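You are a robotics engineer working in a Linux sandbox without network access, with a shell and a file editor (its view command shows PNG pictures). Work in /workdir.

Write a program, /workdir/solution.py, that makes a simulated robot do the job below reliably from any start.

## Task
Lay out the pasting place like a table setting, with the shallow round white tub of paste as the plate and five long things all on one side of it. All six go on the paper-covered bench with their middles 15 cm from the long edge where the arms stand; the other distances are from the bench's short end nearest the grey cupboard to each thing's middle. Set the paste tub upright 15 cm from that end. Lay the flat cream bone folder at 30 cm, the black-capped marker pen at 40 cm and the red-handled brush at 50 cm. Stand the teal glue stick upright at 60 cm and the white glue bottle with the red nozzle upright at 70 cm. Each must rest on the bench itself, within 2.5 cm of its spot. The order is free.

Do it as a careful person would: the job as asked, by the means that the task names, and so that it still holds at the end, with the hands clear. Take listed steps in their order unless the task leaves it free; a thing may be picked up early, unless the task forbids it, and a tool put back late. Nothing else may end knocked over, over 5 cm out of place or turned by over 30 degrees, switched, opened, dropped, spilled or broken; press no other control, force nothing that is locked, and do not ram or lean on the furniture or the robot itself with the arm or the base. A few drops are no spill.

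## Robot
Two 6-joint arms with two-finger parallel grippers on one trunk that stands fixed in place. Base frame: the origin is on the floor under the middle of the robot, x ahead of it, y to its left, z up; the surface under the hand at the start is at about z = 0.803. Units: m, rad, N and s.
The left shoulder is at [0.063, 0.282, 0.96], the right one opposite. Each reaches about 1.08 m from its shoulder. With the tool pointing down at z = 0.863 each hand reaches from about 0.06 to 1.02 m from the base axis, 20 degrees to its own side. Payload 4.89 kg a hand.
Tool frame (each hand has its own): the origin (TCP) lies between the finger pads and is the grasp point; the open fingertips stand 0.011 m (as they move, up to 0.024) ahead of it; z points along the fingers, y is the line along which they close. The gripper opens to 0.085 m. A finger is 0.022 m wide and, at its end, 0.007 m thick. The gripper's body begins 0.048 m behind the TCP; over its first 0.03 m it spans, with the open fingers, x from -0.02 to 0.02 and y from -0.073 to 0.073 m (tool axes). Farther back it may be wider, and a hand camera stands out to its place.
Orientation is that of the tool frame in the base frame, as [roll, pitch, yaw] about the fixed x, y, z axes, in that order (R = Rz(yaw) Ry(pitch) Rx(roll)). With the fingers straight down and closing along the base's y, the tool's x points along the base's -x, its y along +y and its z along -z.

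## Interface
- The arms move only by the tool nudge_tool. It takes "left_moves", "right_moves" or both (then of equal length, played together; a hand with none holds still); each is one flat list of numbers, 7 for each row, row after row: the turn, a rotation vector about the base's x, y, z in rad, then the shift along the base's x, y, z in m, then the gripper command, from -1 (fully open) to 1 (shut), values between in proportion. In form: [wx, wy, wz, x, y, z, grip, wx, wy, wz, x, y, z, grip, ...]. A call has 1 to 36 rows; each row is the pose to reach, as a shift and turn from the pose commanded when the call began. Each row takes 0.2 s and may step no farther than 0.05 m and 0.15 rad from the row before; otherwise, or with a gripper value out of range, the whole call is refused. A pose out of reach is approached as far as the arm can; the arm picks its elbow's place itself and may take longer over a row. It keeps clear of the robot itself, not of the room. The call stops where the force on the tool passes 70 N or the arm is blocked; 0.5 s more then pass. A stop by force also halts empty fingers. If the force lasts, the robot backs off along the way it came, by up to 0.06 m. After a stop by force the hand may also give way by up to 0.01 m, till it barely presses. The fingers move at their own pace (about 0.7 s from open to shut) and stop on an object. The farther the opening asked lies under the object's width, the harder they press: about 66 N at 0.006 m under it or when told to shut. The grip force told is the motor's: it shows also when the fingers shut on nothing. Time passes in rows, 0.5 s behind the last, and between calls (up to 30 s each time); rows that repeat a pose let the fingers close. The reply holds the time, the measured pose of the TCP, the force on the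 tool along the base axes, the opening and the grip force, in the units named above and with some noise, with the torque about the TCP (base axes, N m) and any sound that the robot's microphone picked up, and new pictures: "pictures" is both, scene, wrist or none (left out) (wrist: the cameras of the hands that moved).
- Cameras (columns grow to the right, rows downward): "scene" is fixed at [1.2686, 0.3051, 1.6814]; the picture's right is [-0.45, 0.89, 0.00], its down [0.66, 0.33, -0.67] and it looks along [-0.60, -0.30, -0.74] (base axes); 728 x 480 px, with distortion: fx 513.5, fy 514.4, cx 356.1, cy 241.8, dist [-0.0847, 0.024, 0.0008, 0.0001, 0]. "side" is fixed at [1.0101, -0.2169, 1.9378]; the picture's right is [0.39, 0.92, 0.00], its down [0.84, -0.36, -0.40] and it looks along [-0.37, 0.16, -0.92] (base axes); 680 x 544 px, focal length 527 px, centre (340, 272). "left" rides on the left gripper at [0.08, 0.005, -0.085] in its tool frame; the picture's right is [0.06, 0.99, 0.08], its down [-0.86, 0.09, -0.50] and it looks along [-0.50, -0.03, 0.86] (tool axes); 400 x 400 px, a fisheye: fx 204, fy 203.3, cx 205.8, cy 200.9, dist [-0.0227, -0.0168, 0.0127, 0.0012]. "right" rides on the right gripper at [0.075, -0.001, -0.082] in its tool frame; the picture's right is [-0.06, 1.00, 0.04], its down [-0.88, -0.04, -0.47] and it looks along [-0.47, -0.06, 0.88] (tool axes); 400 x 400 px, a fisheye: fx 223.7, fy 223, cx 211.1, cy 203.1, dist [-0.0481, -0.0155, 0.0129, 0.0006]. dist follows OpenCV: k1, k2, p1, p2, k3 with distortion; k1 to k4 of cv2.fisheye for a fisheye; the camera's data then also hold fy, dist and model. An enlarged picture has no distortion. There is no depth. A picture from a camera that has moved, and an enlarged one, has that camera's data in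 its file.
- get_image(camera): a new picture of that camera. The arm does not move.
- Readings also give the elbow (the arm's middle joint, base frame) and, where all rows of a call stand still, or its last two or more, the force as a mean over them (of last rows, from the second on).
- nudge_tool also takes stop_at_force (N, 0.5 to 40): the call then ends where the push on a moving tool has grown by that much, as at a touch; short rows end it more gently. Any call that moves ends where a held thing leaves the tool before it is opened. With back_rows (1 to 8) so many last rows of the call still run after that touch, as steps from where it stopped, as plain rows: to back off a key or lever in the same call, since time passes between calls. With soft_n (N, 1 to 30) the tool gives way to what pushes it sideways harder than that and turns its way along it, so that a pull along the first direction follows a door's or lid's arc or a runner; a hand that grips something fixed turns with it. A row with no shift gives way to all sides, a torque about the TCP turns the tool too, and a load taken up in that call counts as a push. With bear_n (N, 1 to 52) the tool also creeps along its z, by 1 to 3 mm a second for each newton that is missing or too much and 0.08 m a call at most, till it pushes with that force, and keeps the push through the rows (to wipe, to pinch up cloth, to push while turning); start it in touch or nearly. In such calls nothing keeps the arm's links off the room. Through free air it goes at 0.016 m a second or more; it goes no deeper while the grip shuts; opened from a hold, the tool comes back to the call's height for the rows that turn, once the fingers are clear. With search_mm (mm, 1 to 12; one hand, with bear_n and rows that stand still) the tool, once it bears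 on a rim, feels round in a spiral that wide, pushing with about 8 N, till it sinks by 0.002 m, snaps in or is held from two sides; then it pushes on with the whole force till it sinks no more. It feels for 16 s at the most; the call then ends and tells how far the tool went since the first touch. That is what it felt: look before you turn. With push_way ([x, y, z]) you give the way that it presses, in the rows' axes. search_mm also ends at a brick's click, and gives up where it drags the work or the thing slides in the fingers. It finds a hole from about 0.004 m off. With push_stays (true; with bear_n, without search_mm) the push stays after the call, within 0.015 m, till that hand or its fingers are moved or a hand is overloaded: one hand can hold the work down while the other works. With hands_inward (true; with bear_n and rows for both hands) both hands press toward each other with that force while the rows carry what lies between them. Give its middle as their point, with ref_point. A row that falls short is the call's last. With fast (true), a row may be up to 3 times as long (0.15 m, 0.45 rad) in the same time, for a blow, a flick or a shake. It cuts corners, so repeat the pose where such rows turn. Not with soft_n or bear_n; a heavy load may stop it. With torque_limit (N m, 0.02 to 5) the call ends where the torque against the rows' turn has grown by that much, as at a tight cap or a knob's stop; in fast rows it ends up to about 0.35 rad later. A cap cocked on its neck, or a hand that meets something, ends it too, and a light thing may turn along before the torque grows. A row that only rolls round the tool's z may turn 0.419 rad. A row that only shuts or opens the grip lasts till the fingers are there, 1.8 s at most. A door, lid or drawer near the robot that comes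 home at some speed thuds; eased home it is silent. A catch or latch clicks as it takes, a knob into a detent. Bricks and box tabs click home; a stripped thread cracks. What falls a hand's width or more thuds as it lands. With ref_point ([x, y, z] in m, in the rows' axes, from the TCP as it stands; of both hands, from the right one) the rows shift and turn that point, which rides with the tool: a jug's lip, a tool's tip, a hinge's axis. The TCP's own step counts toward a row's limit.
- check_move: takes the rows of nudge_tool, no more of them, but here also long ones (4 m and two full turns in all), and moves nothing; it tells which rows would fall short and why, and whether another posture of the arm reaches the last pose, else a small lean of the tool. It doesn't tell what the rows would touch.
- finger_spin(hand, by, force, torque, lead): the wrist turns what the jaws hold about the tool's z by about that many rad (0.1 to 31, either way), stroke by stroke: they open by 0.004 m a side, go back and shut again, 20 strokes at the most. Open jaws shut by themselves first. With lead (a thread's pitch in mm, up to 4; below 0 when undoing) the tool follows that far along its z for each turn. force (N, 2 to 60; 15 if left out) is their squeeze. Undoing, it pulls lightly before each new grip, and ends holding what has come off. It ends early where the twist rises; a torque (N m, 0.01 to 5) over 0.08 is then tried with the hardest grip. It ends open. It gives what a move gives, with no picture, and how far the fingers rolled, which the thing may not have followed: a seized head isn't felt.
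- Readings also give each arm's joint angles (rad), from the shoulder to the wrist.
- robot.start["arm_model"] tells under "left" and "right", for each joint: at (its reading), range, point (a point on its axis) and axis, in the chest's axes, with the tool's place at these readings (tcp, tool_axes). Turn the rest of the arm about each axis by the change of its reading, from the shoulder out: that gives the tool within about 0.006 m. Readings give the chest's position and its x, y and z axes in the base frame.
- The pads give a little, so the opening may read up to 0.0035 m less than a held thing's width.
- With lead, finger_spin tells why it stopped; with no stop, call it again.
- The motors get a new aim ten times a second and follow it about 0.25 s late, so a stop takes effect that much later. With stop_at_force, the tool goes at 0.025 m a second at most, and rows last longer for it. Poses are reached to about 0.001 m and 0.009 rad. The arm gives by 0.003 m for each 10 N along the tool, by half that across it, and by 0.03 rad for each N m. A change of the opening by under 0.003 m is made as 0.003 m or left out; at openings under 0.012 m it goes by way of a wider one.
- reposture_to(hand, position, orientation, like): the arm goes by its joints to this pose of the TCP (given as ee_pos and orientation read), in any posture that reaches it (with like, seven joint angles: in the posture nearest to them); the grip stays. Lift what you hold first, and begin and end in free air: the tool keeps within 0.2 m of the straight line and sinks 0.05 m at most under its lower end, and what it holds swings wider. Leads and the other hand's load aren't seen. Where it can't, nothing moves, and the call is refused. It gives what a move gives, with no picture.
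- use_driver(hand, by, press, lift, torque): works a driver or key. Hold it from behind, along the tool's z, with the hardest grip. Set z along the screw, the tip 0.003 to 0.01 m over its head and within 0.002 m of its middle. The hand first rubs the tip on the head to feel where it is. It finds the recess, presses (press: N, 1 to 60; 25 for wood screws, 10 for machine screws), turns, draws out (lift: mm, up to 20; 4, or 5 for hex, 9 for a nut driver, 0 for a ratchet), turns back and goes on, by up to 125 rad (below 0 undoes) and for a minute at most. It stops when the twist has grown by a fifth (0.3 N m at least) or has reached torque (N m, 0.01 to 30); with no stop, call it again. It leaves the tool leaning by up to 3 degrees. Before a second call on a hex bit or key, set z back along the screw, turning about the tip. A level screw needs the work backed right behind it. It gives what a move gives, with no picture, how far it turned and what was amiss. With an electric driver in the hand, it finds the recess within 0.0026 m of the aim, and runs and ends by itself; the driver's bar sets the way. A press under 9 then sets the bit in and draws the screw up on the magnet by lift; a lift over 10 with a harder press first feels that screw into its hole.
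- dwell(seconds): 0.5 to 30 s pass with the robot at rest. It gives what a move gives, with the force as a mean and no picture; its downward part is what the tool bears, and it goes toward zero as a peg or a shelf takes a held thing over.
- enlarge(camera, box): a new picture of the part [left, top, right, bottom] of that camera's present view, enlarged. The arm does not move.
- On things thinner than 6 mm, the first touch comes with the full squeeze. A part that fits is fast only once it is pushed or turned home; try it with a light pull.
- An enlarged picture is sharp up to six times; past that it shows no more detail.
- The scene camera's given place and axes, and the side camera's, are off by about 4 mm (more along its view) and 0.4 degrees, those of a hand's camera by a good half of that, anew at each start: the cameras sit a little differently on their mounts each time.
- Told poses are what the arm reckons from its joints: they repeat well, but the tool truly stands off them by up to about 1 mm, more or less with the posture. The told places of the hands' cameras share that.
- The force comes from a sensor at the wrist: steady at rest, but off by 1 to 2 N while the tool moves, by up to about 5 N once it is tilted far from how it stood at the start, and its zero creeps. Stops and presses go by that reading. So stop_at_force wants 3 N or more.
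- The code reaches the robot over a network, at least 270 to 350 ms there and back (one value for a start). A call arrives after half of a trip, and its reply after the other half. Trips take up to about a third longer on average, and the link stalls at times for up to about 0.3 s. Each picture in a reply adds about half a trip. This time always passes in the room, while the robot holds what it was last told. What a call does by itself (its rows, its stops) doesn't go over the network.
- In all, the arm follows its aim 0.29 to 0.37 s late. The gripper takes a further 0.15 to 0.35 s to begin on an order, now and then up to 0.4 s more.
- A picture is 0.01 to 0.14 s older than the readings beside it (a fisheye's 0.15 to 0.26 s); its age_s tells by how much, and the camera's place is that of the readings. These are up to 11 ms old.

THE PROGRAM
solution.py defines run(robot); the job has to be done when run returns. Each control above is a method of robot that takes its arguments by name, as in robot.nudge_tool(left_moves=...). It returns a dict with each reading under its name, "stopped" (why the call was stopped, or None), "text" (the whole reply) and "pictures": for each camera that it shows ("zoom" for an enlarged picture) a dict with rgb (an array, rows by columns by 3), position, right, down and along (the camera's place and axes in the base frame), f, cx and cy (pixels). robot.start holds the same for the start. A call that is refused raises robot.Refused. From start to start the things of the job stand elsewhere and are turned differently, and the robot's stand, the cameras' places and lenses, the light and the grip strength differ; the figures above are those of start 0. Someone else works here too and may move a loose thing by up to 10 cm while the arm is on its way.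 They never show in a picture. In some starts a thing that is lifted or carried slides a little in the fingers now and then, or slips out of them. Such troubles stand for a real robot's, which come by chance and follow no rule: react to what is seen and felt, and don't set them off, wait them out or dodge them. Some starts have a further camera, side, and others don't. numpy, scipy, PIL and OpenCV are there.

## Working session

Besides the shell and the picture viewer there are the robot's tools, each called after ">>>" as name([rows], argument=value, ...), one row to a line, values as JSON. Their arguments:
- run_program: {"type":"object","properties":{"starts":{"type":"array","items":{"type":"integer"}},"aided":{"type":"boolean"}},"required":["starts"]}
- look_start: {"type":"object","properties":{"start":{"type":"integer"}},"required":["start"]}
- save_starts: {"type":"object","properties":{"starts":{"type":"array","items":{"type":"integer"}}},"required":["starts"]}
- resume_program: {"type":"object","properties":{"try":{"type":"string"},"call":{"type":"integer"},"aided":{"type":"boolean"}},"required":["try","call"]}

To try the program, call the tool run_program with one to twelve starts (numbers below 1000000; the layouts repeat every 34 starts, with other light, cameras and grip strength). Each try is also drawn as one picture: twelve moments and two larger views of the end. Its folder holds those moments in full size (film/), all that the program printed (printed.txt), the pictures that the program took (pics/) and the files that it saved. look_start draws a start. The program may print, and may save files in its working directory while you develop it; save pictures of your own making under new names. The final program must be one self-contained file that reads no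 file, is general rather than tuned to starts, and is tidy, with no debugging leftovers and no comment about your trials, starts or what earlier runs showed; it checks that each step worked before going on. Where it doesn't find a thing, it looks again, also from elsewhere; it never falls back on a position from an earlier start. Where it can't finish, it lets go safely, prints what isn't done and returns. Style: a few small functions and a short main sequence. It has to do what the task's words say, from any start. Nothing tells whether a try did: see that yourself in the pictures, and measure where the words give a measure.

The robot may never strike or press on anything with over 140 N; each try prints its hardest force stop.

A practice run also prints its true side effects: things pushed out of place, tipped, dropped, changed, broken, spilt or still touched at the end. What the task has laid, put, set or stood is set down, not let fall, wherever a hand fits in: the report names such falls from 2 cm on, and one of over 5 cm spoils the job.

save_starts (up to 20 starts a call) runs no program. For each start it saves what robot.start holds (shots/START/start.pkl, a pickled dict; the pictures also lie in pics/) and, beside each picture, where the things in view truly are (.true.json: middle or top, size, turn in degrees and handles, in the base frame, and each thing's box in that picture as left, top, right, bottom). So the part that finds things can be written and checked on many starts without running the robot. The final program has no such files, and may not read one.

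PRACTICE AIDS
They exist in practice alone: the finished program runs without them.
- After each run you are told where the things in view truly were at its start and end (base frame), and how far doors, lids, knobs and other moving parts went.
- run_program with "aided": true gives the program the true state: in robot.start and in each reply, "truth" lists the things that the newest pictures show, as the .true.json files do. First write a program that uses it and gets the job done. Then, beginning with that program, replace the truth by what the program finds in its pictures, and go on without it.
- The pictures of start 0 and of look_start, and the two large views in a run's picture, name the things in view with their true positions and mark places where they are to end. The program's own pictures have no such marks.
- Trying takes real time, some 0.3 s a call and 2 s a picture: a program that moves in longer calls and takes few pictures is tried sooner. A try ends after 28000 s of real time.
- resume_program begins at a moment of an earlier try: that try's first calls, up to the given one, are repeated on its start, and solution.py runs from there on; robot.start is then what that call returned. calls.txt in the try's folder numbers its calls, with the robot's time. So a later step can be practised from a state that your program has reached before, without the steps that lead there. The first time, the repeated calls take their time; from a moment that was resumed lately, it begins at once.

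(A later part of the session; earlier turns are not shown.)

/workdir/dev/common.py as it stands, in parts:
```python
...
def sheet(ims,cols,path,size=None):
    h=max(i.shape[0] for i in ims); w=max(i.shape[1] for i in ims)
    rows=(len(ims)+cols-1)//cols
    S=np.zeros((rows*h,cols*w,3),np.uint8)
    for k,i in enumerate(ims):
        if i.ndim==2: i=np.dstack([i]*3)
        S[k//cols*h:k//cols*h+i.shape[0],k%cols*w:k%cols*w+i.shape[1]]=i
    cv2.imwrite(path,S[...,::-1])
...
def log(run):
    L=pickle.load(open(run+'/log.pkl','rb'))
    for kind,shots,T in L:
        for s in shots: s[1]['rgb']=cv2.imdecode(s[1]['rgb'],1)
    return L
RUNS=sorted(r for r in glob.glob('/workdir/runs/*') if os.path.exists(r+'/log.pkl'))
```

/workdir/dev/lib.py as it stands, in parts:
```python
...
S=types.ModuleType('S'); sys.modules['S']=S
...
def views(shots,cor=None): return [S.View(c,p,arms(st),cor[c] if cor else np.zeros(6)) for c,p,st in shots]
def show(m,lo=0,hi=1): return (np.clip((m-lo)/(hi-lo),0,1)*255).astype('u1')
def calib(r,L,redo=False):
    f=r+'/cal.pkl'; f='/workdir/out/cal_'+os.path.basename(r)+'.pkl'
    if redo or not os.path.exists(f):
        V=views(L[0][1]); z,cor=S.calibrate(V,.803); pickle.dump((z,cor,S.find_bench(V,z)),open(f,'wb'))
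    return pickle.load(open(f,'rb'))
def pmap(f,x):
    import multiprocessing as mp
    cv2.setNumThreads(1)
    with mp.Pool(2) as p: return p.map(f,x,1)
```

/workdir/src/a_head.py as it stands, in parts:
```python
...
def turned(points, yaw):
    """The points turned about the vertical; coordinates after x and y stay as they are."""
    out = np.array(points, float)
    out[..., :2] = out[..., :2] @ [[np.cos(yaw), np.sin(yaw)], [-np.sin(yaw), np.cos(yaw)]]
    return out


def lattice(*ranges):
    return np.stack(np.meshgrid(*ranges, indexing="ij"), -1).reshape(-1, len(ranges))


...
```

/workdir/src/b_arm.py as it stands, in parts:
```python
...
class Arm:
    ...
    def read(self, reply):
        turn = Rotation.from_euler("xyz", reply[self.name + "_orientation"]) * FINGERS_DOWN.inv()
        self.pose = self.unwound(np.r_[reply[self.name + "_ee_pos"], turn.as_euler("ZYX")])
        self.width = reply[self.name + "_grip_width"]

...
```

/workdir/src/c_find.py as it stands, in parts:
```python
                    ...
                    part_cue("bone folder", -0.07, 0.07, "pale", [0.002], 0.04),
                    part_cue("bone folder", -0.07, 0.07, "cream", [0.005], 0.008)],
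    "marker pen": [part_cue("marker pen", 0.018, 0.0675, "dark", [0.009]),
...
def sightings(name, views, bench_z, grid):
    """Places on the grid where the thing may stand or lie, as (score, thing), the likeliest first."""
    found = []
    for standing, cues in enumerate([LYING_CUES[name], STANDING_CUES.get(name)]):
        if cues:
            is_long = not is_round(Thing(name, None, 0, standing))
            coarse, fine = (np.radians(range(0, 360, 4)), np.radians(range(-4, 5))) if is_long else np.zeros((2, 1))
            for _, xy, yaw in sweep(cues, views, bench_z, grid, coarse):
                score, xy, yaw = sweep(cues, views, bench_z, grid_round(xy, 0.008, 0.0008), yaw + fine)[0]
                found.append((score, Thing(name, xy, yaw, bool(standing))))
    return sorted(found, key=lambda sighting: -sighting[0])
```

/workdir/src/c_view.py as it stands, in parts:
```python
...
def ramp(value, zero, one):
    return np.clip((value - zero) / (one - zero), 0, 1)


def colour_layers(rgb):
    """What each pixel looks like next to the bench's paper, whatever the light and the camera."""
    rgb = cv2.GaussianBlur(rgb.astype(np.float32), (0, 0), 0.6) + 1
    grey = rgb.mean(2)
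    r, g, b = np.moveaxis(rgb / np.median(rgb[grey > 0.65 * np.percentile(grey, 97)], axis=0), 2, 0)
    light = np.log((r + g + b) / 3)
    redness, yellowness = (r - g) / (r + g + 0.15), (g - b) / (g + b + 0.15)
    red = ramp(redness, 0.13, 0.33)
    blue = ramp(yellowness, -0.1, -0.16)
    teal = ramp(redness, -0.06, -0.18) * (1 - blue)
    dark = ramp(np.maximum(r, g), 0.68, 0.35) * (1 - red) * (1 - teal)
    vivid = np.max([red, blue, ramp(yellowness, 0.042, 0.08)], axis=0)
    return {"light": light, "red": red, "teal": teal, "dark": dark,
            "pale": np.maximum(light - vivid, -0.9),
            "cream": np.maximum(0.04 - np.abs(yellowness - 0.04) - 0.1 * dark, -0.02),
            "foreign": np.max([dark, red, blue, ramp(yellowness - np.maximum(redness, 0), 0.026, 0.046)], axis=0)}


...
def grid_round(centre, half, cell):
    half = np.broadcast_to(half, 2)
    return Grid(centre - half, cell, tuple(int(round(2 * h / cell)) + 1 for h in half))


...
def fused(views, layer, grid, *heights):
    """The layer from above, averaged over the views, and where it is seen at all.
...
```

```bash
cd /workdir/src; cat c_truth.py d_plan.py e_act.py z_trace.py
```

```text
import pickle, time
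SURVEY = [(0.55, 0.45, 1.12, 0.6, 0.1, 0), (0.78, 0.42, 1.1, 0, -0.3, 0), (0.76, 0.13, 1.08, -0.3, -0.35, 0), (0.52, 0.12, 1.1, -1.2, 0.15, 0)]
class Site:
    def __init__(self, robot):
        self.robot=robot; self.arms=[Arm(robot,n) for n in('left','right')]
        self.fixed=[c for c in('scene','side') if c in robot.start['pictures']]
        self.things={}; self.sure=False; self.truth={}; self.log=[]; self.clut={}
        self.note(robot.start); self.n=0
    def note(self,r):
        for t in r['truth']:
            self.truth[t['name']]=t
            if t['name'] in('tape dispenser','masking tape roll'): self.clut[t['name'],round(t['centre'][1],1),round(t['centre'][2],2)]=t
    def shoot(self,cam):
        h,w=self.robot.start['pictures'][cam]['rgb'].shape[:2]
        r=self.robot.enlarge(camera=cam,box=[0,0,w,h] if cam in self.fixed else [70,45,330,305]); self.note(r)
        p=dict(r['pictures']['zoom']); p['rgb']=cv2.imencode('.png',p['rgb'])[1]
        return cam,p,[(a.pose,a.width) for a in self.arms]
    def update(self,kind,shots):
        self.log.append((kind,shots,dict(self.truth))); pickle.dump(self.log,open('log.pkl','wb'))
        b=self.truth['bare bench strip']; a=np.radians(b['yaw']); e=np.array([np.cos(a),np.sin(a)]); u=np.array([e[1],-e[0]])
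        self.bench=Bench(np.array(b['top'][:2])+0.62*e-0.125*u,u,-e,b['top'][2])
        for n in FROM_END:
            t=self.truth[n]; new=Thing(n,np.array(t['centre'][:2]),np.radians(t['yaw']),n in STANDING_GRIPS and t['tilt']<20)
            if n in self.things and np.linalg.norm(new.xy-self.things[n].xy)>.004: print('  DIFF',kind,n,np.round(new.xy-self.things[n].xy,3),t['yaw'],t['tilt'])
            self.things[n]=new
    def survey(self):
        self.n+=1
        if self.n>5: raise SystemExit
        shots=[]
        for arm in self.arms:
            self.make_way_for(arm)
            for p in SURVEY:
                arm.travel(arm.mirrored(p)); shots.append(self.shoot(arm.name))
        self.make_way_for(None)
        self.update('survey',shots+[self.shoot(c) for c in self.fixed]); self.sure=True
    def look(self,arm,name):
        self.update(name,[self.shoot(c) for c in self.fixed+[arm.name]])
    def make_way_for(self,arm):
        for a in self.arms:
            if a is not arm: a.park()
    def edge_distance(self,xy):
        return min((xy-self.bench.corner)@self.bench.inward,(xy-self.bench.corner)@self.bench.along)
    def not_done(self):
        return [n for n in FROM_END if n not in self.things or not is_at(self.things[n],goal_of(n,self.bench))]
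    def obstacles(self,but):
        P=[body(t,self.bench.z) for n,t in self.things.items() if n!=but]
        for t in self.clut.values():
            q=lattice(*[np.linspace(-s/2,s/2,int(s/.008)+2) for s in t['size']])
            if 'mask' in t['name']: q=q[np.hypot(q[:,0],q[:,1])<.056]
            P.append(turned(q,np.radians(t['yaw']))+t['centre'])
        return cKDTree(np.vstack(P))


# ---------------------------------------------------------------- planning

HOVER = 0.1                  # the hand looks at a thing from this far back
ROOMY = 0.012                # more clearance than this is no better


def spot(bench, from_edge, from_end):
    return bench.corner + from_edge * bench.inward + from_end * bench.along


def goal_of(name, bench, xy=None):
    """The thing as it is to rest: on its spot (or at xy), square to the edge."""
    xy = spot(bench, FROM_EDGE, FROM_END[name]) if xy is None else xy
    return Thing(name, xy, np.arctan2(*bench.inward[::-1]), name in STANDING_GRIPS)


def is_at(thing, goal):
    square = is_round(goal) or abs(np.sin(thing.yaw - goal.yaw)) < 0.25
    return np.linalg.norm(thing.xy - goal.xy) < TOLERANCE and thing.standing == goal.standing and square


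def clearance(arm, poses, opening, obstacles, bench_z):
    """The least gap between the arm and the obstacles over the poses; -1 if one is out of reach."""
    if not arm.joints(poses)[1].all():
        return -1.0
    centres, radii = arm.balls(poses, opening)
    gaps = obstacles.query(centres, distance_upper_bound=0.1)[0] - radii
    return min(gaps.min(), (centres[..., 2] - radii - bench_z)[:, radii > 0.01].min())


def fingertip_height(pose, opening):
    """The height of the fingertips' lowest corner."""
    x, y, z = tool_axes(pose).as_matrix()[2]
    return pose[2] + z * tip_reach(opening) - 0.011 * abs(x) - (opening / 2 + 0.007) * abs(y)


def holds(thing, goal):
    """Ways to hold the thing, as (cost, grip, yaws at the pick, pose at the pick, pose at the goal).

    The poses have no yaw and count from the bench under the thing's middle."""
    grips = (STANDING_GRIPS if thing.standing else LYING_GRIPS)[thing.name]
    toppled = goal.standing and not thing.standing
    pitches = [0] if thing.name == "paste tub" else [0.6, 0.8, 0.95] if toppled else [0, 0.2, -0.2, 0.35, -0.35, 0.5, -0.5, 0.7, -0.7]
    rolls = [0, 0.17, -0.17, 0.33, -0.33] if thing.name == "marker pen" else [0]
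    ways = [1] if is_round(thing) else [1, -1]
    for (rank, grip), way, pitch, roll in itertools.product(enumerate(grips), ways, pitches, rolls):
        pick = np.r_[np.multiply(grip.point, [way, 1, 1]), 0, way * pitch, grip.roll + roll]
        pick = backed_off(pick, tip_reach(grip.width) - grip.bite)
        pick = backed_off(pick, max(0, 0.001 - fingertip_height(pick, grip.width)) / np.cos(pitch))
        place = pick
        if toppled:
            outline, height = SHAPES[thing.name]
            place = np.r_[way * (height / 2 - pick[2]), 0, way * pick[0] - outline[0][0], 0, way * (pitch - np.pi / 2), 0]
        yaws = np.arange(24) * np.pi / 12 if is_round(thing) else [thing.yaw + (way < 0) * np.pi]
        yield 0.15 * rank + 1.5 * abs(pitch) + 4 * abs(roll), grip, yaws, pick, place


def best_yaw(arm, local, xy, yaws, like, opening, obstacles, bench_z):
    """The roomiest way down to a hold at xy, with little turning from the yaw `like`: (cost, pose)."""
    best = np.inf, None
    poses = [arm.unwound(turned(local, yaw) + [*xy, bench_z, yaw, 0, 0]) for yaw in yaws]
    efforts = [0.1 * abs(pose[3] - like) + 0.1 * abs(pose[3] - arm.heading(pose)) for pose in poses]
    for effort, pose in sorted(zip(efforts, poses), key=lambda pair: pair[0]):
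        if effort >= best[0]:
            break
        gap = clearance(arm, np.linspace(pose, backed_off(pose, HOVER), 7), opening, obstacles, bench_z)
        cost = effort + 6 * max(0, 1 - gap / ROOMY) ** 2
        if gap > 0 and cost < best[0]:
            best = cost, pose
    return best


def plan_move(site, thing, goal):
    """The best plan that takes the thing to the goal, or None."""
    obstacles, z = site.obstacles(thing.name), site.bench.z
    gap = obstacles.query(body(goal, z))[0].min()
    if gap < 0.008:
        return None
    best = None
    for cost, grip, yaws, at_pick, at_goal in sorted(holds(thing, goal), key=lambda hold: hold[0]):
        for arm, (extra, play) in itertools.product(site.arms, [(0, 0.03), (0.3, 0.016)]):
            total = cost + extra + 60 * max(0, 0.045 - gap) + np.linalg.norm(thing.xy - arm.base[:2])
            if best and total >= best.cost:
                continue
            opening = min(OPEN, grip.width + play * (0.6 if at_pick[5] else 1))
            pick_cost, pick = best_yaw(arm, at_pick, thing.xy, yaws, arm.pose[3], opening, obstacles, z)
            if pick is None:
                continue
            ends = goal.yaw + np.arange(0, 2 * np.pi, np.pi / 12 if is_round(goal) else np.pi)
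            place_cost, place = best_yaw(arm, at_goal, goal.xy, ends, pick[3], opening, obstacles, z)
            total += pick_cost + place_cost + 0.8 * (not arm.is_near(backed_off(pick, HOVER)))
            if place is not None and (not best or total < best.cost):
                best = Plan(total, arm, thing, goal, grip, opening, pick, place)
    return best


def plan_route(site, plan):
    """The lowest short way from pick to place that keeps thing and arm off everything else."""
    obstacles, z = site.obstacles(plan.thing.name), site.bench.z
    load = tool_axes(plan.pick).inv().apply(body(plan.thing, z)[::5] - plan.pick[:3])
    a, b = plan.pick, plan.place
    vias = (a + b)[:2] / 2 + lattice(*[np.linspace(-0.21, 0.21, 7)] * 2)
    vias = [via for via in vias if site.edge_distance(via) > min(0.1, site.edge_distance((a + b)[:2] / 2) - 0.001)]
    options = []
    for lift, via, share in itertools.product((0.035, 0.06, 0.09, 0.13, 0.17, 0.21), vias, (0.5, 0, 1)):
        length = np.linalg.norm(via - a[:2]) + np.linalg.norm(via - b[:2]) + 0.1 * np.linalg.norm(via - (a + b)[:2] / 2)
        options.append((15 * lift + length + 0.1 * abs(share - 0.5), lift, np.r_[via, (a + share * (b - a))[2:]]))
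    best_cost, best = np.inf, None
    for cost, lift, via in sorted(options, key=lambda option: option[0]):
        if cost >= best_cost:
            break
        route = [plan.arm.raised(pose, max(a[2], b[2]) + lift) for pose in (a, via, b)]
        poses = steps(route, 0.015)
        carried = poses[:, None, :3] + np.einsum("nij,kj->nki", tool_axes(poses).as_matrix(), load)
        gap = min(clearance(plan.arm, poses, plan.grip.width, obstacles, z),
                  obstacles.query(carried, distance_upper_bound=0.02)[0].min())
        cost += 6 * max(0, 1 - gap / 0.015) ** 2
        if gap > 0.002 and cost < best_cost:
            best_cost, best = cost, route
    if best is None:
        raise Trouble(f"no free way for the {plan.thing.name}")
    return best


def plan_making_room(site, stuck):
    """A plan that puts aside what is nearest to a stuck thing or its spot, or else that thing itself."""
    bench = site.bench
    ends = cKDTree(np.vstack([body(stuck, bench.z), body(goal_of(stuck.name, bench), bench.z)]))
    gaps = {name: ends.query(body(thing, bench.z))[0].min() for name, thing in site.things.items()}
    near = sorted((name for name in gaps if name != stuck.name and gaps[name] < 0.06), key=gaps.get)
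    for name in [*near, stuck.name]:
        obstacles = site.obstacles(None)
        goals = [goal_of(name, bench, spot(bench, *at)) for at in lattice([0.34, 0.4], np.arange(0.15, 0.7, 0.05))]
        for goal in sorted(goals, key=lambda g: -obstacles.query(body(g, bench.z))[0].min())[:4]:
            plan = plan_move(site, site.things[name], goal)
            if plan:
                return plan
    raise Trouble(f"no way to move the {stuck.name}")


def next_plan(site):
    """The easiest of the moves still to be made; low things go before tall ones."""
    waiting = [site.things[name] for name in site.not_done() if name in site.things]
    plans = [plan_move(site, thing, goal_of(thing.name, site.bench)) for thing in waiting]
    plans = sorted(filter(None, plans), key=lambda plan: plan.cost + 3 * FROM_END[plan.thing.name])
    return plans[0] if plans else plan_making_room(site, waiting[0])


# ---------------------------------------------------------------- handling

def check_hold(plan):
    if not max(0.0015, plan.grip.width - 0.008) < plan.arm.width < plan.grip.width + 0.008:
        raise Trouble(f"the {plan.thing.name} is not in the fingers (opening {plan.arm.width:.4f})")


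def pick_up(plan, bench_z):
    """Goes down round the thing and grips it. Next to the bench the fingertips feel for it first."""
    arm, opening = plan.arm, plan.opening
    spare = fingertip_height(plan.pick, opening) - bench_z
    if arm.move([backed_off(plan.pick, HOVER / 2), backed_off(plan.pick, max(0, 0.006 - spare))], opening, feel=True):
        raise Trouble(f"something is in the way of the {plan.thing.name}")
    if fingertip_height(plan.pick, plan.grip.width) - bench_z < 0.002:
        arm.move([backed_off(plan.pick, -spare - 0.008)], opening, step=0.001, feel=True)
        growth = fingertip_height(arm.pose, opening) - fingertip_height(arm.pose, plan.grip.width)
        arm.move([at_height(arm.pose, arm.pose[2] + max(0, growth) + 0.0007)], opening)
    arm.set_fingers(0)
    check_hold(plan)


def set_down(plan):
    """Lowers the thing till the bench bears it."""
    arm, z = plan.arm, plan.place[2]
    touched = (arm.move([at_height(plan.place, z + 0.02)], 0, step=0.004, feel=True)
               or arm.move([at_height(plan.place, z - 0.01)], 0, step=0.0015, feel=True))
    check_hold(plan)
    if not touched:
        raise Trouble(f"the {plan.thing.name} did not meet the bench")


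def let_go(arm, opening):
    arm.set_fingers(opening)
    clear = backed_off(arm.pose, HOVER)
    arm.move([arm.raised(clear, clear[2])], opening, step=0.02)


def carry_out(site, plan):
    """Looks from above the thing if the hand isn't there yet; else moves the thing and looks at the result."""
    hover = backed_off(plan.pick, HOVER)
    if not plan.arm.is_near(hover):
        site.make_way_for(plan.arm)
        plan.arm.travel(hover)
    else:
        route = plan_route(site, plan)
        plan.arm.move([hover] * 3, plan.opening)
        try:
            pick_up(plan, site.bench.z)
            plan.arm.move(route, 0, step=0.02)
            check_hold(plan)
            set_down(plan)
            site.things[plan.thing.name] = plan.goal
        finally:
            let_go(plan.arm, plan.opening)
        plan.arm.set_fingers(OPEN)
    site.look(plan.arm, plan.thing.name)


def run(robot):
    site = Site(robot)
    for _ in range(MOST_ROUNDS):
        try:
            if not site.sure or not site.not_done():
                site.survey()
                if not site.not_done():
                    break
            carry_out(site, next_plan(site))
        except (Trouble, robot.Refused) as trouble:
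            print("Trouble:", trouble)
            site.sure = False
    site.make_way_for(None)
    print("Not done: " + ", ".join(site.not_done()) if site.not_done() else "All six things are in place.")


import time as _time
np.set_printoptions(precision=3,suppress=True,linewidth=200)
_np=next_plan
def next_plan(site):
    t=_time.process_time(); p=_np(site)
    if p.arm.is_near(backed_off(p.pick,HOVER)):
        print('PLAN',p.thing.name,p.arm.name,'cost %.2f'%p.cost,'grip',p.grip.point,'open %.3f'%p.opening,p.pick,p.place[3:],'cpu %.1f'%(_time.process_time()-t))
    return p
_pr=plan_route
def plan_route(site,plan):
    t=_time.process_time(); r=_pr(site,plan); print('  lift %.3f'%(r[1][2]-plan.pick[2]),'via',r[1][:2]-(plan.pick+plan.place)[:2]/2,'cpu %.1f'%(_time.process_time()-t),end=' '); return r
_pu=pick_up
def pick_up(plan,z):
    _pu(plan,z); print('pick dz %.4f w %.4f'%(plan.arm.pose[2]-plan.pick[2],plan.arm.width),end=' ')
_sd=set_down
def set_down(plan):
    _sd(plan); print('set dz %.4f w %.4f'%(plan.arm.pose[2]-plan.place[2],plan.arm.width))
_run=run
def run(robot):
    import sys,io,contextlib
    t=_time.time(); buf=io.StringIO()
    try:
        with contextlib.redirect_stdout(buf): _run(robot)
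    finally:
        open('trace.txt','w').write(buf.getvalue()); print('real %.0f s'%(_time.time()-t),buf.getvalue().splitlines()[-1:])
```

```bash
cd /workdir/dev; ls; cat common.py lib.py t_find.py t_show.py; ls ../runs
```

```text
common.py
lib.py
t_cal.py
t_col.py
t_find.py
t_show.py
import pickle, json, glob, numpy as np, cv2
def load(s): return pickle.load(open(f'/workdir/shots/{s}/start.pkl','rb'))
def truth(s):
    out=[]
    for f in sorted(glob.glob(f'/workdir/shots/{s}/pics/*.true.json')):
        for t in json.load(open(f))['things']:
            t=dict(t); t.pop('box',None)
            if t not in out: out.append(t)
    return out
def sheet(ims,cols,path,size=None):
    h=max(i.shape[0] for i in ims); w=max(i.shape[1] for i in ims)
    rows=(len(ims)+cols-1)//cols
    S=np.zeros((rows*h,cols*w,3),np.uint8)
    for k,i in enumerate(ims):
        if i.ndim==2: i=np.dstack([i]*3)
        S[k//cols*h:k//cols*h+i.shape[0],k%cols*w:k%cols*w+i.shape[1]]=i
    cv2.imwrite(path,S[...,::-1])
SIX=['paste tub','bone folder','marker pen','paste brush','glue stick','glue bottle']
import os
STARTS=sorted(int(s) for s in os.listdir('/workdir/shots'))
def bench_of(T):
    """corner, inward (u), along (v: away from the cupboard end), z"""
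    b=[t for t in T if t['name']=='bare bench strip'][0]
    a=np.radians(b['yaw']); e=np.array([np.cos(a),np.sin(a)]); u=np.array([e[1],-e[0]])
    return np.array(b['top'][:2])+0.62*e-0.125*u,u,-e,b['top'][2]
def proj(p,X):
    d=np.asarray(X)-p['position']; z=d@p['along']
    return np.stack([p['cx']+p['f']*(d@p['right'])/z,p['cy']+p['f']*(d@p['down'])/z],-1)
def plane(p,o,ex,ey,nx,ny,res,grid=0):
    i,j=np.meshgrid(np.arange(nx)-nx//2,np.arange(ny)-ny//2)
    X=np.array(o)+res*(i[...,None]*np.array(ex)+j[...,None]*np.array(ey))
    im=cv2.remap(p['rgb'],proj(p,X).astype('f'),None,cv2.INTER_LINEAR)
    if grid:
        im=(255*(im/255.)**.55).astype('u1')
        m=(i%grid==0)|(j%grid==0); im[m]=im[m]*.7+np.array([0,70,0]); im[(i==0)|(j==0)]=(255,0,0)
    return im
def log(run):
    L=pickle.load(open(run+'/log.pkl','rb'))
    for kind,shots,T in L:
        for s in shots: s[1]['rgb']=cv2.imdecode(s[1]['rgb'],1)
    return L
RUNS=sorted(r for r in glob.glob('/workdir/runs/*') if os.path.exists(r+'/log.pkl'))
from common import *
import types,time,sys
np.set_printoptions(precision=3,suppress=True,linewidth=220)
S=types.ModuleType('S'); sys.modules['S']=S
for f in('a_head','b_arm','c_view','c_find','c_site','d_plan','e_act'):
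    p=f'/workdir/src/{f}.py'
    if os.path.exists(p): exec(compile(open(p).read(),p,'exec'),S.__dict__)
class Rb: start=load(0)
def arms(st=None):
    A=[S.Arm(Rb,n) for n in('left','right')]
    if st:
        for a,(p,w) in zip(A,st): a.pose=p; a.width=w
    return A
def views(shots,cor=None): return [S.View(c,p,arms(st),cor[c] if cor else np.zeros(6)) for c,p,st in shots]
def show(m,lo=0,hi=1): return (np.clip((m-lo)/(hi-lo),0,1)*255).astype('u1')
def calib(r,L,redo=False):
    f=r+'/cal.pkl'; f='/workdir/out/cal_'+os.path.basename(r)+'.pkl'
    if redo or not os.path.exists(f):
        V=views(L[0][1]); z,cor=S.calibrate(V,.803); pickle.dump((z,cor,S.find_bench(V,z)),open(f,'wb'))
    return pickle.load(open(f,'rb'))
def pmap(f,x):
    import multiprocessing as mp
    cv2.setNumThreads(1)
    with mp.Pool(2) as p: return p.map(f,x,1)
from lib import *
def judge(F,t):
    up=t['name'] in S.STANDING_CUES and t['tilt']<20
    ok=lambda th: np.linalg.norm(th.xy-t['centre'][:2])<.012 and th.standing==up
    good=[(s,th) for s,th in F if ok(th)]; bad=[(s,th) for s,th in F if not ok(th)]
    s,th=good[0] if good else (0,None)
    e=np.linalg.norm(th.xy-t['centre'][:2])*1000 if th else 99
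    ya=0 if not th or S.is_round(th) else abs(np.degrees(S.wrap(2*(th.yaw-np.radians(t['yaw'])))/2))
    return [s,bad[0][0] if bad else 0,e,ya,*(S.turned(th.xy-t["centre"][:2],-th.yaw)*1000 if th else (0,0))]
def f(r):
    L=log(r); z,cor,b=calib(r,L); out=[]
    for k,(kind,shots,T) in enumerate(L):
        if kind=='survey':
            if 's' not in sys.argv[1] or k not in(0,len(L)-1): continue
            V=views(shots,cor)
            for n in NAMES:
                t=time.time(); out.append(('survey',n,r[-11:],k,judge(S.sightings(n,V,z,S.work_area(.0025)),T[n])+[time.time()-t]))
        elif kind in NAMES and 'l' in sys.argv[1]:
            t=time.time(); V=views(shots,cor)
            out.append(('look',kind,r[-11:],k,judge(S.sightings(kind,[V[0],V[-1]],z,S.grid_round(np.array(T[kind]['centre'][:2])+.0301,.15,.0025)),T[kind])+[time.time()-t]))
    return out
NAMES=[SIX[int(i)] for i in sys.argv[2]] if len(sys.argv)>2 else SIX
R=sum(pmap(f,[r for r in RUNS if len(sys.argv)<4 or sys.argv[3] in r]),[])
for kind in('survey','look'):
    for n in NAMES:
        Q=[q for q in R if q[:2]==(kind,n)]
        if not Q: continue
        A=np.array([q[4] for q in Q]); m=A[:,0]-A[:,1]
        print(f"{kind:6} {n:12} n {len(A)} true min {A[:,0].min():.2f} med {np.median(A[:,0]):.2f} | false med {np.median(A[:,1]):.2f} max {A[:,1].max():.2f} {Q[A[:,1].argmax()][2:4]}| margin {m.min():.2f} {Q[m.argmin()][2:4]} | err {np.median(A[:,2]):.1f} {A[:,2].max():.1f} yaw {A[:,3].max():.0f} bias {A[:,4:6].mean(0).round(1)} sd {A[:,4:6].std(0).round(1)}")
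from lib import *
ims=[]
for spec in sys.argv[1:]:
    run,k,n=spec.split(','); r=[r for r in RUNS if r.endswith(run)][-1]; L=log(r); z,cor,b=calib(r,L); kind,shots,T=L[int(k)]; n=SIX[int(n)]
    V=views(shots,cor); c=np.array(T[n]['centre'])
    F=S.sightings(n,V,z,S.work_area(.0025) if kind=='survey' else S.grid_round(c[:2]+.03,.15,.0025))
    print(spec,c,[(round(float(s),2),t.xy,t.standing) for s,t in F])
    for s,t in F[:3]+[(0,S.Thing(n,c[:2],np.radians(T[n]['yaw']),n in S.STANDING_CUES and T[n]['tilt']<20))]:
        g=S.grid_round(t.xy,.09,.0005); cues=(S.STANDING_CUES if t.standing else S.LYING_CUES)[n]; h=z+cues[0].heights[0]
        l=S.fused(V,'light',g,h)[0]; cr=S.fused(V,'cream',g,h)[0]
        im=np.dstack([show(l+cr*2,-.8,.3),show(l+cr*2,-.8,.3),show(l-cr*3,-.8,.3)])
        for cue in cues:
            for P,col in((cue.high,(255,0,0)),(cue.low,(0,0,255))):
                for p in (S.turned(P,t.yaw)+.09)/.0005: cv2.circle(im,(int(p[1]),int(p[0])),1,col,-1)
        cv2.putText(im,'%.2f'%s,(3,20),0,.6,(0,200,0),2); ims.append(im)
sheet(ims,4,'../out/a.png')
003_start3
005_start3
006_start3
007_start0
007_start19
007_start2
007_start20
007_start21
007_start24
007_start27
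007_start30
007_start31
007_start32
007_start33
007_start9
```

```bash
cd /workdir/dev; export OPENBLAS_NUM_THREADS=1; time python t_show.py start19,0,1 start0,0,1 start2,0,1
```

```text
start19,0,1 [0.898 0.152 0.797] [(0.65, array([0.897, 0.152]), False), (0.64, array([1.182, 0.517]), False), (0.56, array([1.135, 0.514]), False)]
start0,0,1 [0.63  0.075 0.806] [(0.57, array([0.631, 0.074]), False), (0.53, array([1.081, 0.428]), False), (0.44, array([0.989, 0.434]), False)]
start2,0,1 [ 0.812 -0.008  0.794] [(0.73, array([ 0.812, -0.008]), False), (0.51, array([0.908, 0.447]), False), (0.48, array([1.168, 0.452]), False)]
real	0m9.041s
user	0m9.039s
sys	0m0.408s
```

View /workdir/out/a.png

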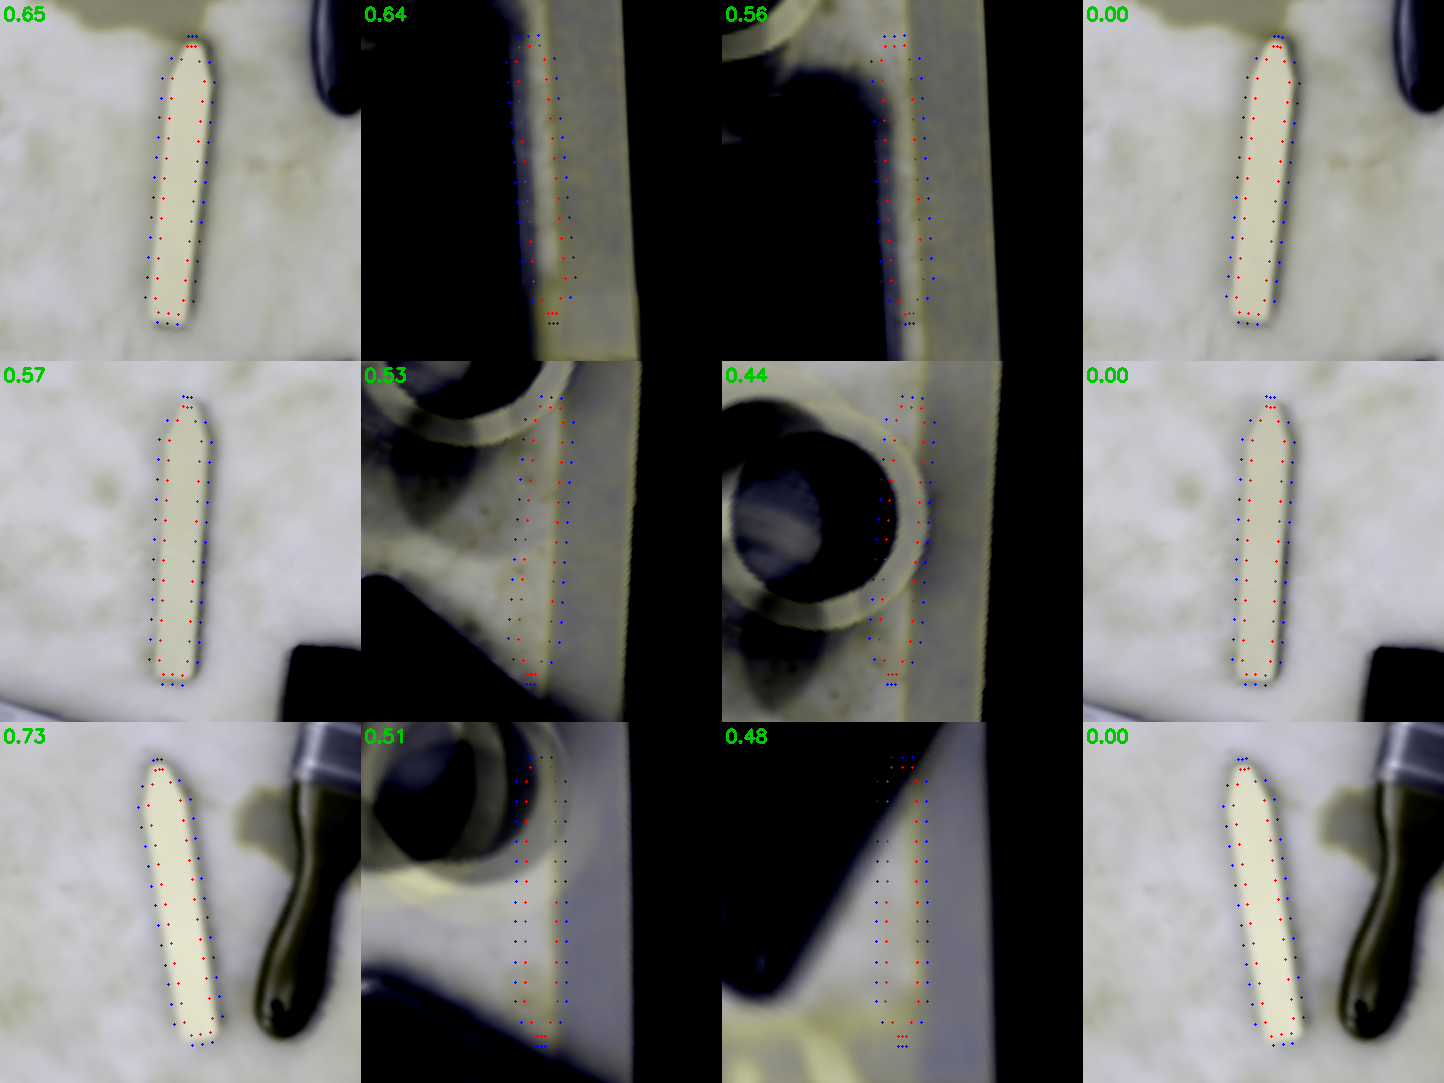

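View /workdir/start0/pics/000_scene.png

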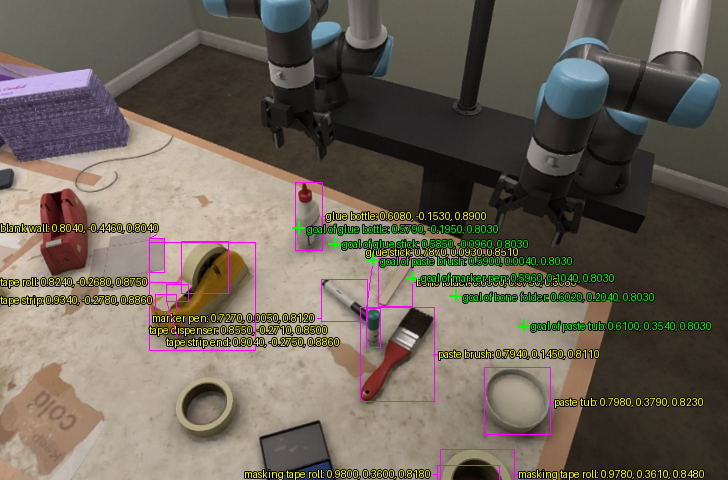

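```bash
cd /workdir/dev; export OPENBLAS_NUM_THREADS=1; cat > t_col2.py <<'E'
from lib import *
old=S.colour_layers
def cl(rgb):
    d=old(rgb)
    rgb = cv2.GaussianBlur(rgb.astype(np.float32), (0, 0), 0.6) + 1
    grey = rgb.mean(2)
    r, g, b = np.moveaxis(rgb / np.median(rgb[grey > 0.65 * np.percentile(grey, 97)], axis=0), 2, 0)
    d['a'],d['b']=(r - g) / (r + g + 0.15), (g - b) / (g + b + 0.15); return d
S.colour_layers=cl
def f(r):
    L=log(r); z,cor,b=calib(r,L); out=[]
    for k,(kind,shots,T) in enumerate(L):
        if kind=='survey' and k in(0,len(L)-1) or kind=='bone folder':
            V=views(shots,cor); t=T['bone folder']; c=np.array(t['centre'][:2])
            g=S.grid_round(c,.09,.001); P=S.turned(S.lattice(np.linspace(-.06,.04,20),[-.005,0,.005]),np.radians(t['yaw'])); Q=S.turned(S.lattice(np.linspace(-.06,.04,20),[-.018,.018]),np.radians(t['yaw']))
            row=[]
            for l in('light','a','b'):
                m=S.fused(V,l,g,z+.006)[0]; i=m[tuple(np.rint((P+.09)/.001).astype(int).T)]; o=m[tuple(np.rint((Q+.09)/.001).astype(int).T)]
                row+=[np.median(i),np.median(o),i.std()]
            out.append((r[-8:],k,kind,np.array(row)))
    return out
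for o in sum(pmap(f,RUNS),[]): print(*o)
E
time python t_col2.py
```

```text
6_start3 0 survey [ 0.075 -0.183  0.006  0.006  0.004  0.001  0.02   0.006  0.001]
6_start3 3 bone folder [ 0.065 -0.165  0.044  0.008  0.008  0.002  0.027  0.016  0.003]
6_start3 4 bone folder [ 0.038 -0.043  0.045  0.005 -0.003  0.003  0.024 -0.001  0.003]
6_start3 13 survey [ 0.068 -0.048  0.012  0.004 -0.004  0.001  0.018 -0.004  0.001]
7_start0 0 survey [ 0.022 -0.029  0.008  0.003 -0.002  0.001  0.016 -0.002  0.002]
7_start0 8 bone folder [-0.012 -0.027  0.044 -0.    -0.006  0.002  0.02   0.     0.003]
7_start0 9 bone folder [-0.042 -0.019  0.036 -0.002 -0.009  0.002  0.02   0.001  0.002]
7_start0 14 survey [ 0.006 -0.008  0.008  0.002 -0.004  0.001  0.016 -0.003  0.001]
_start19 0 survey [ 0.042 -0.112  0.006  0.007  0.002  0.001  0.02   0.009  0.001]
_start19 5 bone folder [ 0.072 -0.053  0.039  0.007  0.002  0.002  0.018  0.006  0.002]
_start19 7 bone folder [ 0.073 -0.071  0.034  0.006  0.003  0.001  0.016  0.006  0.002]
_start19 8 bone folder [ 0.027 -0.005  0.048  0.006 -0.003  0.002  0.02  -0.003  0.002]
_start19 15 survey [ 0.034 -0.042  0.014  0.006 -0.004  0.001  0.018 -0.004  0.001]
7_start2 0 survey [ 0.14  -0.028  0.008  0.005 -0.003  0.001  0.02  -0.005  0.001]
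7_start2 5 bone folder [ 0.104 -0.027  0.057  0.007 -0.002  0.001  0.026  0.001  0.002]
7_start2 6 bone folder [ 0.075 -0.068  0.054  0.004 -0.003  0.001  0.023 -0.002  0.003]
7_start2 17 survey [ 0.113 -0.056  0.015  0.005 -0.003  0.001  0.017 -0.005  0.001]
_start20 0 survey [ 0.047 -0.108  0.005  0.004 -0.001  0.001  0.026  0.002  0.001]
_start20 13 bone folder [ 0.04  -0.106  0.027  0.004 -0.002  0.001  0.03   0.003  0.001]
_start20 14 bone folder [ 0.015 -0.098  0.055  0.005 -0.003  0.001  0.029 -0.002  0.003]
_start20 15 survey [ 0.066 -0.02   0.005  0.004 -0.003  0.001  0.025 -0.004  0.001]
_start21 0 survey [ 0.043 -0.062  0.006  0.001 -0.002  0.001  0.018  0.001  0.001]
_start21 11 bone folder [ 0.007 -0.123  0.044  0.    -0.003  0.002  0.021  0.005  0.003]
_start21 12 bone folder [-0.049 -0.081  0.028 -0.001 -0.007  0.002  0.024 -0.001  0.001]
_start21 13 survey [-0.006 -0.053  0.013  0.002 -0.004  0.001  0.018 -0.004  0.001]
_start24 0 survey [ 0.031 -0.132  0.01  -0.     0.001  0.001  0.022  0.007  0.001]
_start24 3 bone folder [ 0.046 -0.084  0.043  0.002  0.003  0.001  0.024  0.007  0.002]
_start24 5 bone folder [ 0.011 -0.091  0.036  0.     0.002  0.002  0.026  0.007  0.002]
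_start24 6 bone folder [ 0.01  -0.041  0.036 -0.005 -0.008  0.001  0.024  0.     0.002]
_start24 15 survey [ 0.051 -0.029  0.01  -0.002 -0.004  0.001  0.02  -0.003  0.001]
_start27 0 survey [ 0.084 -0.238  0.007  0.006  0.004  0.001  0.026  0.008  0.001]
_start27 11 bone folder [ 0.073 -0.11   0.048  0.008  0.005  0.001  0.029  0.015  0.003]
_start27 12 bone folder [ 0.067 -0.005  0.053  0.    -0.009  0.003  0.028  0.001  0.003]
_start27 13 survey [ 0.075 -0.031  0.006  0.005 -0.003  0.001  0.023 -0.003  0.001]
_start30 0 survey [ 0.126 -0.036  0.006  0.002 -0.003  0.001  0.023 -0.002  0.001]
_start30 3 bone folder [ 0.07  -0.069  0.071  0.003 -0.001  0.001  0.03   0.002  0.002]
_start30 4 bone folder [ 0.07  -0.061  0.073  0.001 -0.004  0.001  0.029 -0.     0.004]
_start30 15 survey [ 0.103 -0.043  0.017  0.001 -0.003  0.001  0.025 -0.004  0.001]
_start31 0 survey [ 0.098 -0.091  0.005  0.003  0.001  0.001  0.026  0.007  0.001]
_start31 3 bone folder [ 0.07  -0.255  0.057  0.01   0.004  0.002  0.032  0.013  0.003]
_start31 4 bone folder [ 0.068 -0.039  0.06   0.007 -0.005  0.002  0.031 -0.     0.002]
_start31 14 survey [ 0.065 -0.051  0.018  0.005 -0.003  0.001  0.026 -0.003  0.001]
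_start32 0 survey [ 0.082 -0.041  0.007 -0.002 -0.003  0.001  0.021 -0.003  0.001]
_start32 3 bone folder [ 0.021 -0.088  0.043  0.    -0.003  0.004  0.025  0.001  0.001]
_start32 4 bone folder [ 0.023 -0.036  0.019  0.001 -0.007  0.001  0.021 -0.005  0.001]
_start32 17 survey [ 0.062 -0.035  0.009 -0.001 -0.004  0.001  0.02  -0.004  0.001]
_start33 0 survey [ 0.    -0.034  0.011  0.001 -0.003  0.001  0.016 -0.001  0.001]
_start33 3 bone folder [-0.06  -0.122  0.067  0.003 -0.002  0.003  0.024  0.008  0.003]
_start33 4 bone folder [-0.056 -0.03   0.082  0.001 -0.006  0.003  0.022 -0.     0.004]
_start33 13 survey [-0.03  -0.033  0.02   0.001 -0.004  0.001  0.015 -0.006  0.001]
7_start9 0 survey [ 0.156 -0.018  0.008 -0.001 -0.003  0.001  0.019 -0.005  0.001]
7_start9 3 bone folder [ 0.141 -0.005  0.054  0.002 -0.     0.001  0.025 -0.     0.001]
7_start9 4 bone folder [ 0.104 -0.028  0.055 -0.    -0.003  0.001  0.026 -0.001  0.003]
7_start9 15 survey [ 0.135 -0.035  0.021 -0.    -0.003  0.001  0.021 -0.004  0.001]
real	0m12.296s
user	0m21.794s
sys	0m0.736s
```

```bash
cd /workdir/src; export OPENBLAS_NUM_THREADS=1; cp c_view.py c_view.bak; cp c_find.py c_find.bak
python - <<'E'
s=open('c_view.py').read()
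s=s.replace('''"cream": np.maximum(0.04 - np.abs(yellowness - 0.04) - 0.1 * dark, -0.02),''','''"cream": ramp(yellowness - redness, -0.005, 0.025) * ramp(light - vivid, -0.35, -0.1),''')
open('c_view.py','w').write(s)
s=open('c_find.py').read()
s=s.replace('"cream", [0.005], 0.008)','"cream", [0.005], 0.25)')
open('c_find.py','w').write(s)
E
cd ../dev; time python t_find.py sl 1
```

```text
survey bone folder  n 26 true min 0.00 med 0.73 | false med 0.42 max 0.50 ('/007_start0', 0)| margin -0.50 ('/007_start0', 0) | err 1.0 99.0 yaw 1 bias [-0.5  0.3] sd [0.7 0.7]
look   bone folder  n 28 true min 0.62 med 0.76 | false med 0.36 max 0.53 ('/007_start0', 8)| margin 0.11 ('/007_start0', 8) | err 1.0 2.8 yaw 1 bias [-0.4  0.4] sd [0.8 0.6]
real	0m44.311s
user	1m19.523s
sys	0m1.856s
```

```bash
cd /workdir/dev; export OPENBLAS_NUM_THREADS=1; sed -i 's/l+cr\*2/l+cr*.05/g; s/l-cr\*3/l-cr*.1/' t_show.py; time python t_show.py start0,0,1 start0,8,1 start33,0,1
```

```text
start0,0,1 [0.63  0.075 0.806] [(0.5, array([0.647, 0.073]), False), (0.4, array([1.081, 0.425]), False), (0.38, array([ 1.026, -0.693]), False)]
start0,8,1 [0.63  0.075 0.806] [(0.63, array([0.631, 0.074]), False), (0.51, array([0.647, 0.073]), False), (0.31, array([0.779, 0.188]), False)]
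start33,0,1 [0.715 0.086 0.796] [(0.69, array([0.717, 0.086]), False), (0.4, array([0.934, 0.434]), False), (0.37, array([ 1.141, -0.803]), False)]
real	0m6.761s
user	0m6.755s
sys	0m0.304s
```

View /workdir/out/a.png

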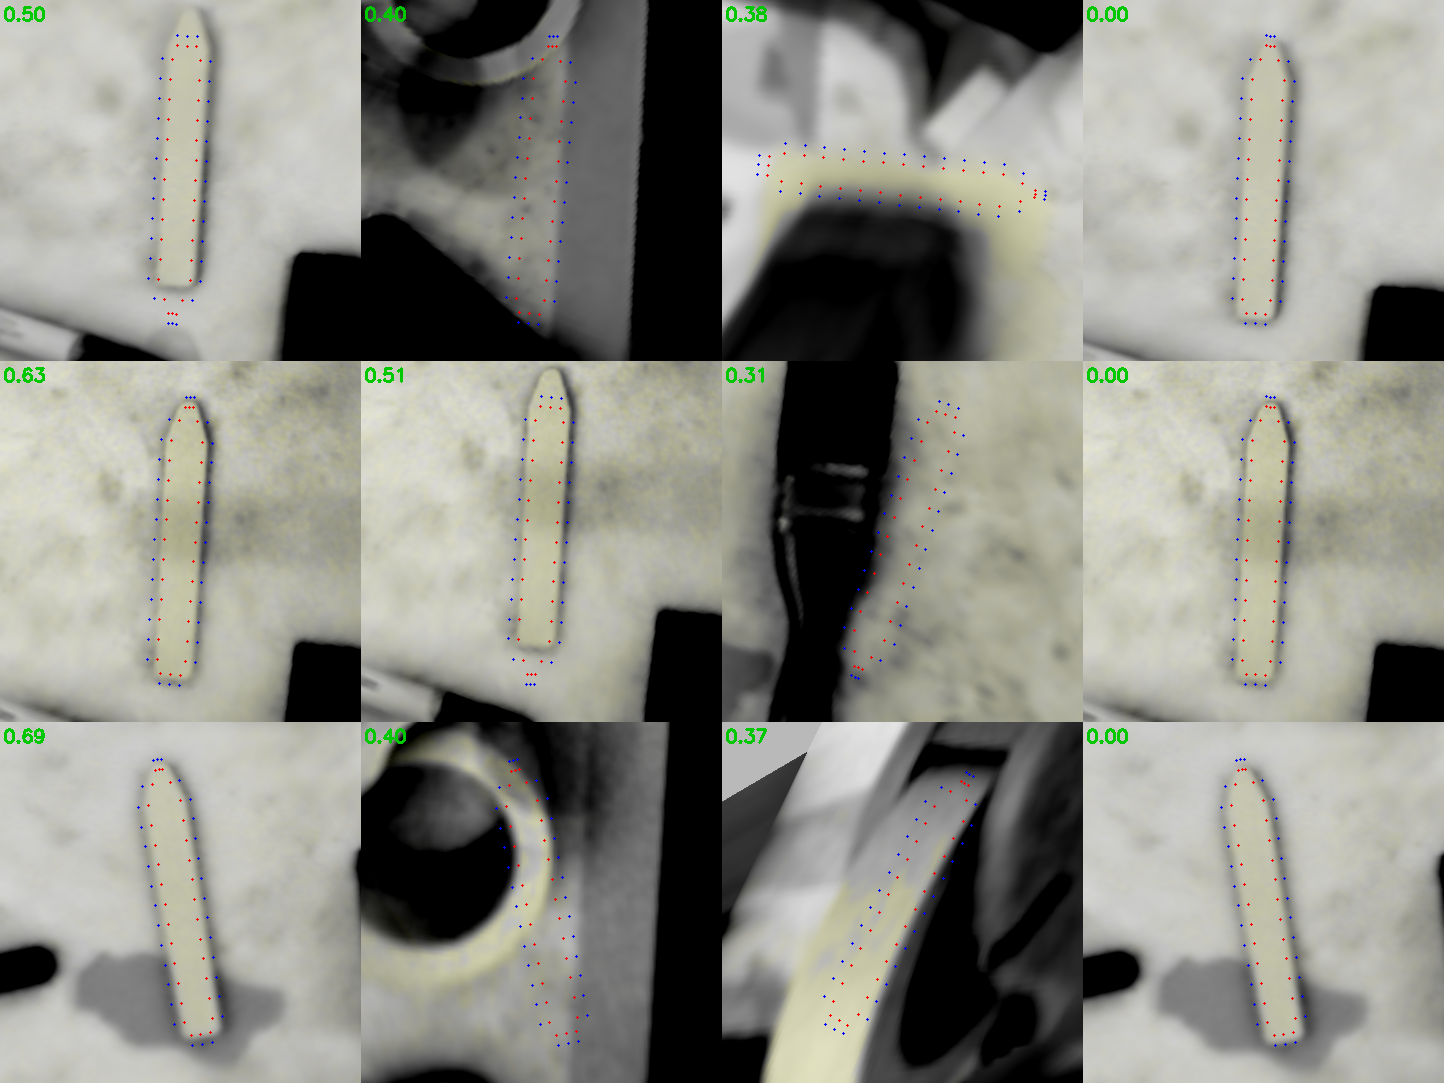

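```bash
cd /workdir/src; export OPENBLAS_NUM_THREADS=1
python - <<'E'
s=open('c_find.py').read()
s=s.replace('''(np.radians(range(0, 360, 4)), np.radians(range(-4, 5)))''','''(np.radians(range(0, 360, 4)), np.radians(np.r_[-4:5, 176:185]))''')
s=s.replace("grid_round(xy, 0.008, 0.0008)","grid_round(xy, 0.025, 0.0008)")
open('c_find.py','w').write(s)
E
cd ../dev; time python t_find.py sl 01
cat > t_tub.py <<'E'
from lib import *
ims=[]
for r in RUNS:
    L=log(r); z,cor,b=calib(r,L)
    for k,(kind,shots,T) in enumerate(L):
        if kind=='paste tub':
            V=views(shots,cor); c=np.array(T[kind]['centre'][:2]); V=[V[0],V[-1]]
            s,t=S.sightings(kind,V,z,S.grid_round(c,.05,.0025))[0]
            g=S.grid_round(c,.075,.0005)
            l=S.fused(V,'light',g,z+.04)[0]; im=np.dstack([show(l,-.7,.3)]*3); cv2.putText(im,'%s %d %.2f'%(r[-7:],k,s),(3,20),0,.6,(0,200,0),2); ims.append((s,im))
ims.sort(key=lambda x:x[0]); sheet([i for s,i in ims[:12]+ims[-3:]],5,'../out/a.png')
E
python t_tub.py
```

```text
survey paste tub    n 26 true min 0.63 med 0.73 | false med 0.25 max 0.27 ('007_start27', 0)| margin 0.36 ('007_start33', 0) | err 2.1 3.7 yaw 0 bias [-0.3 -2. ] sd [0.5 0.6]
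survey bone folder  n 26 true min 0.58 med 0.73 | false med 0.42 max 0.48 ('007_start27', 13)| margin 0.16 ('/007_start0', 14) | err 1.0 2.3 yaw 1 bias [-0.6  0.3] sd [0.7 0.7]
look   paste tub    n 28 true min 0.36 med 0.51 | false med 0.21 max 0.25 ('007_start19', 1)| margin 0.14 ('007_start19', 2) | err 2.0 3.6 yaw 0 bias [-0.5 -2. ] sd [0.5 0.7]
look   bone folder  n 28 true min 0.62 med 0.76 | false med 0.36 max 0.52 ('007_start19', 5)| margin 0.24 ('007_start19', 5) | err 0.9 2.5 yaw 1 bias [-0.4  0.5] sd [0.7 0.6]
real	0m50.659s
user	1m31.460s
sys	0m1.680s
```

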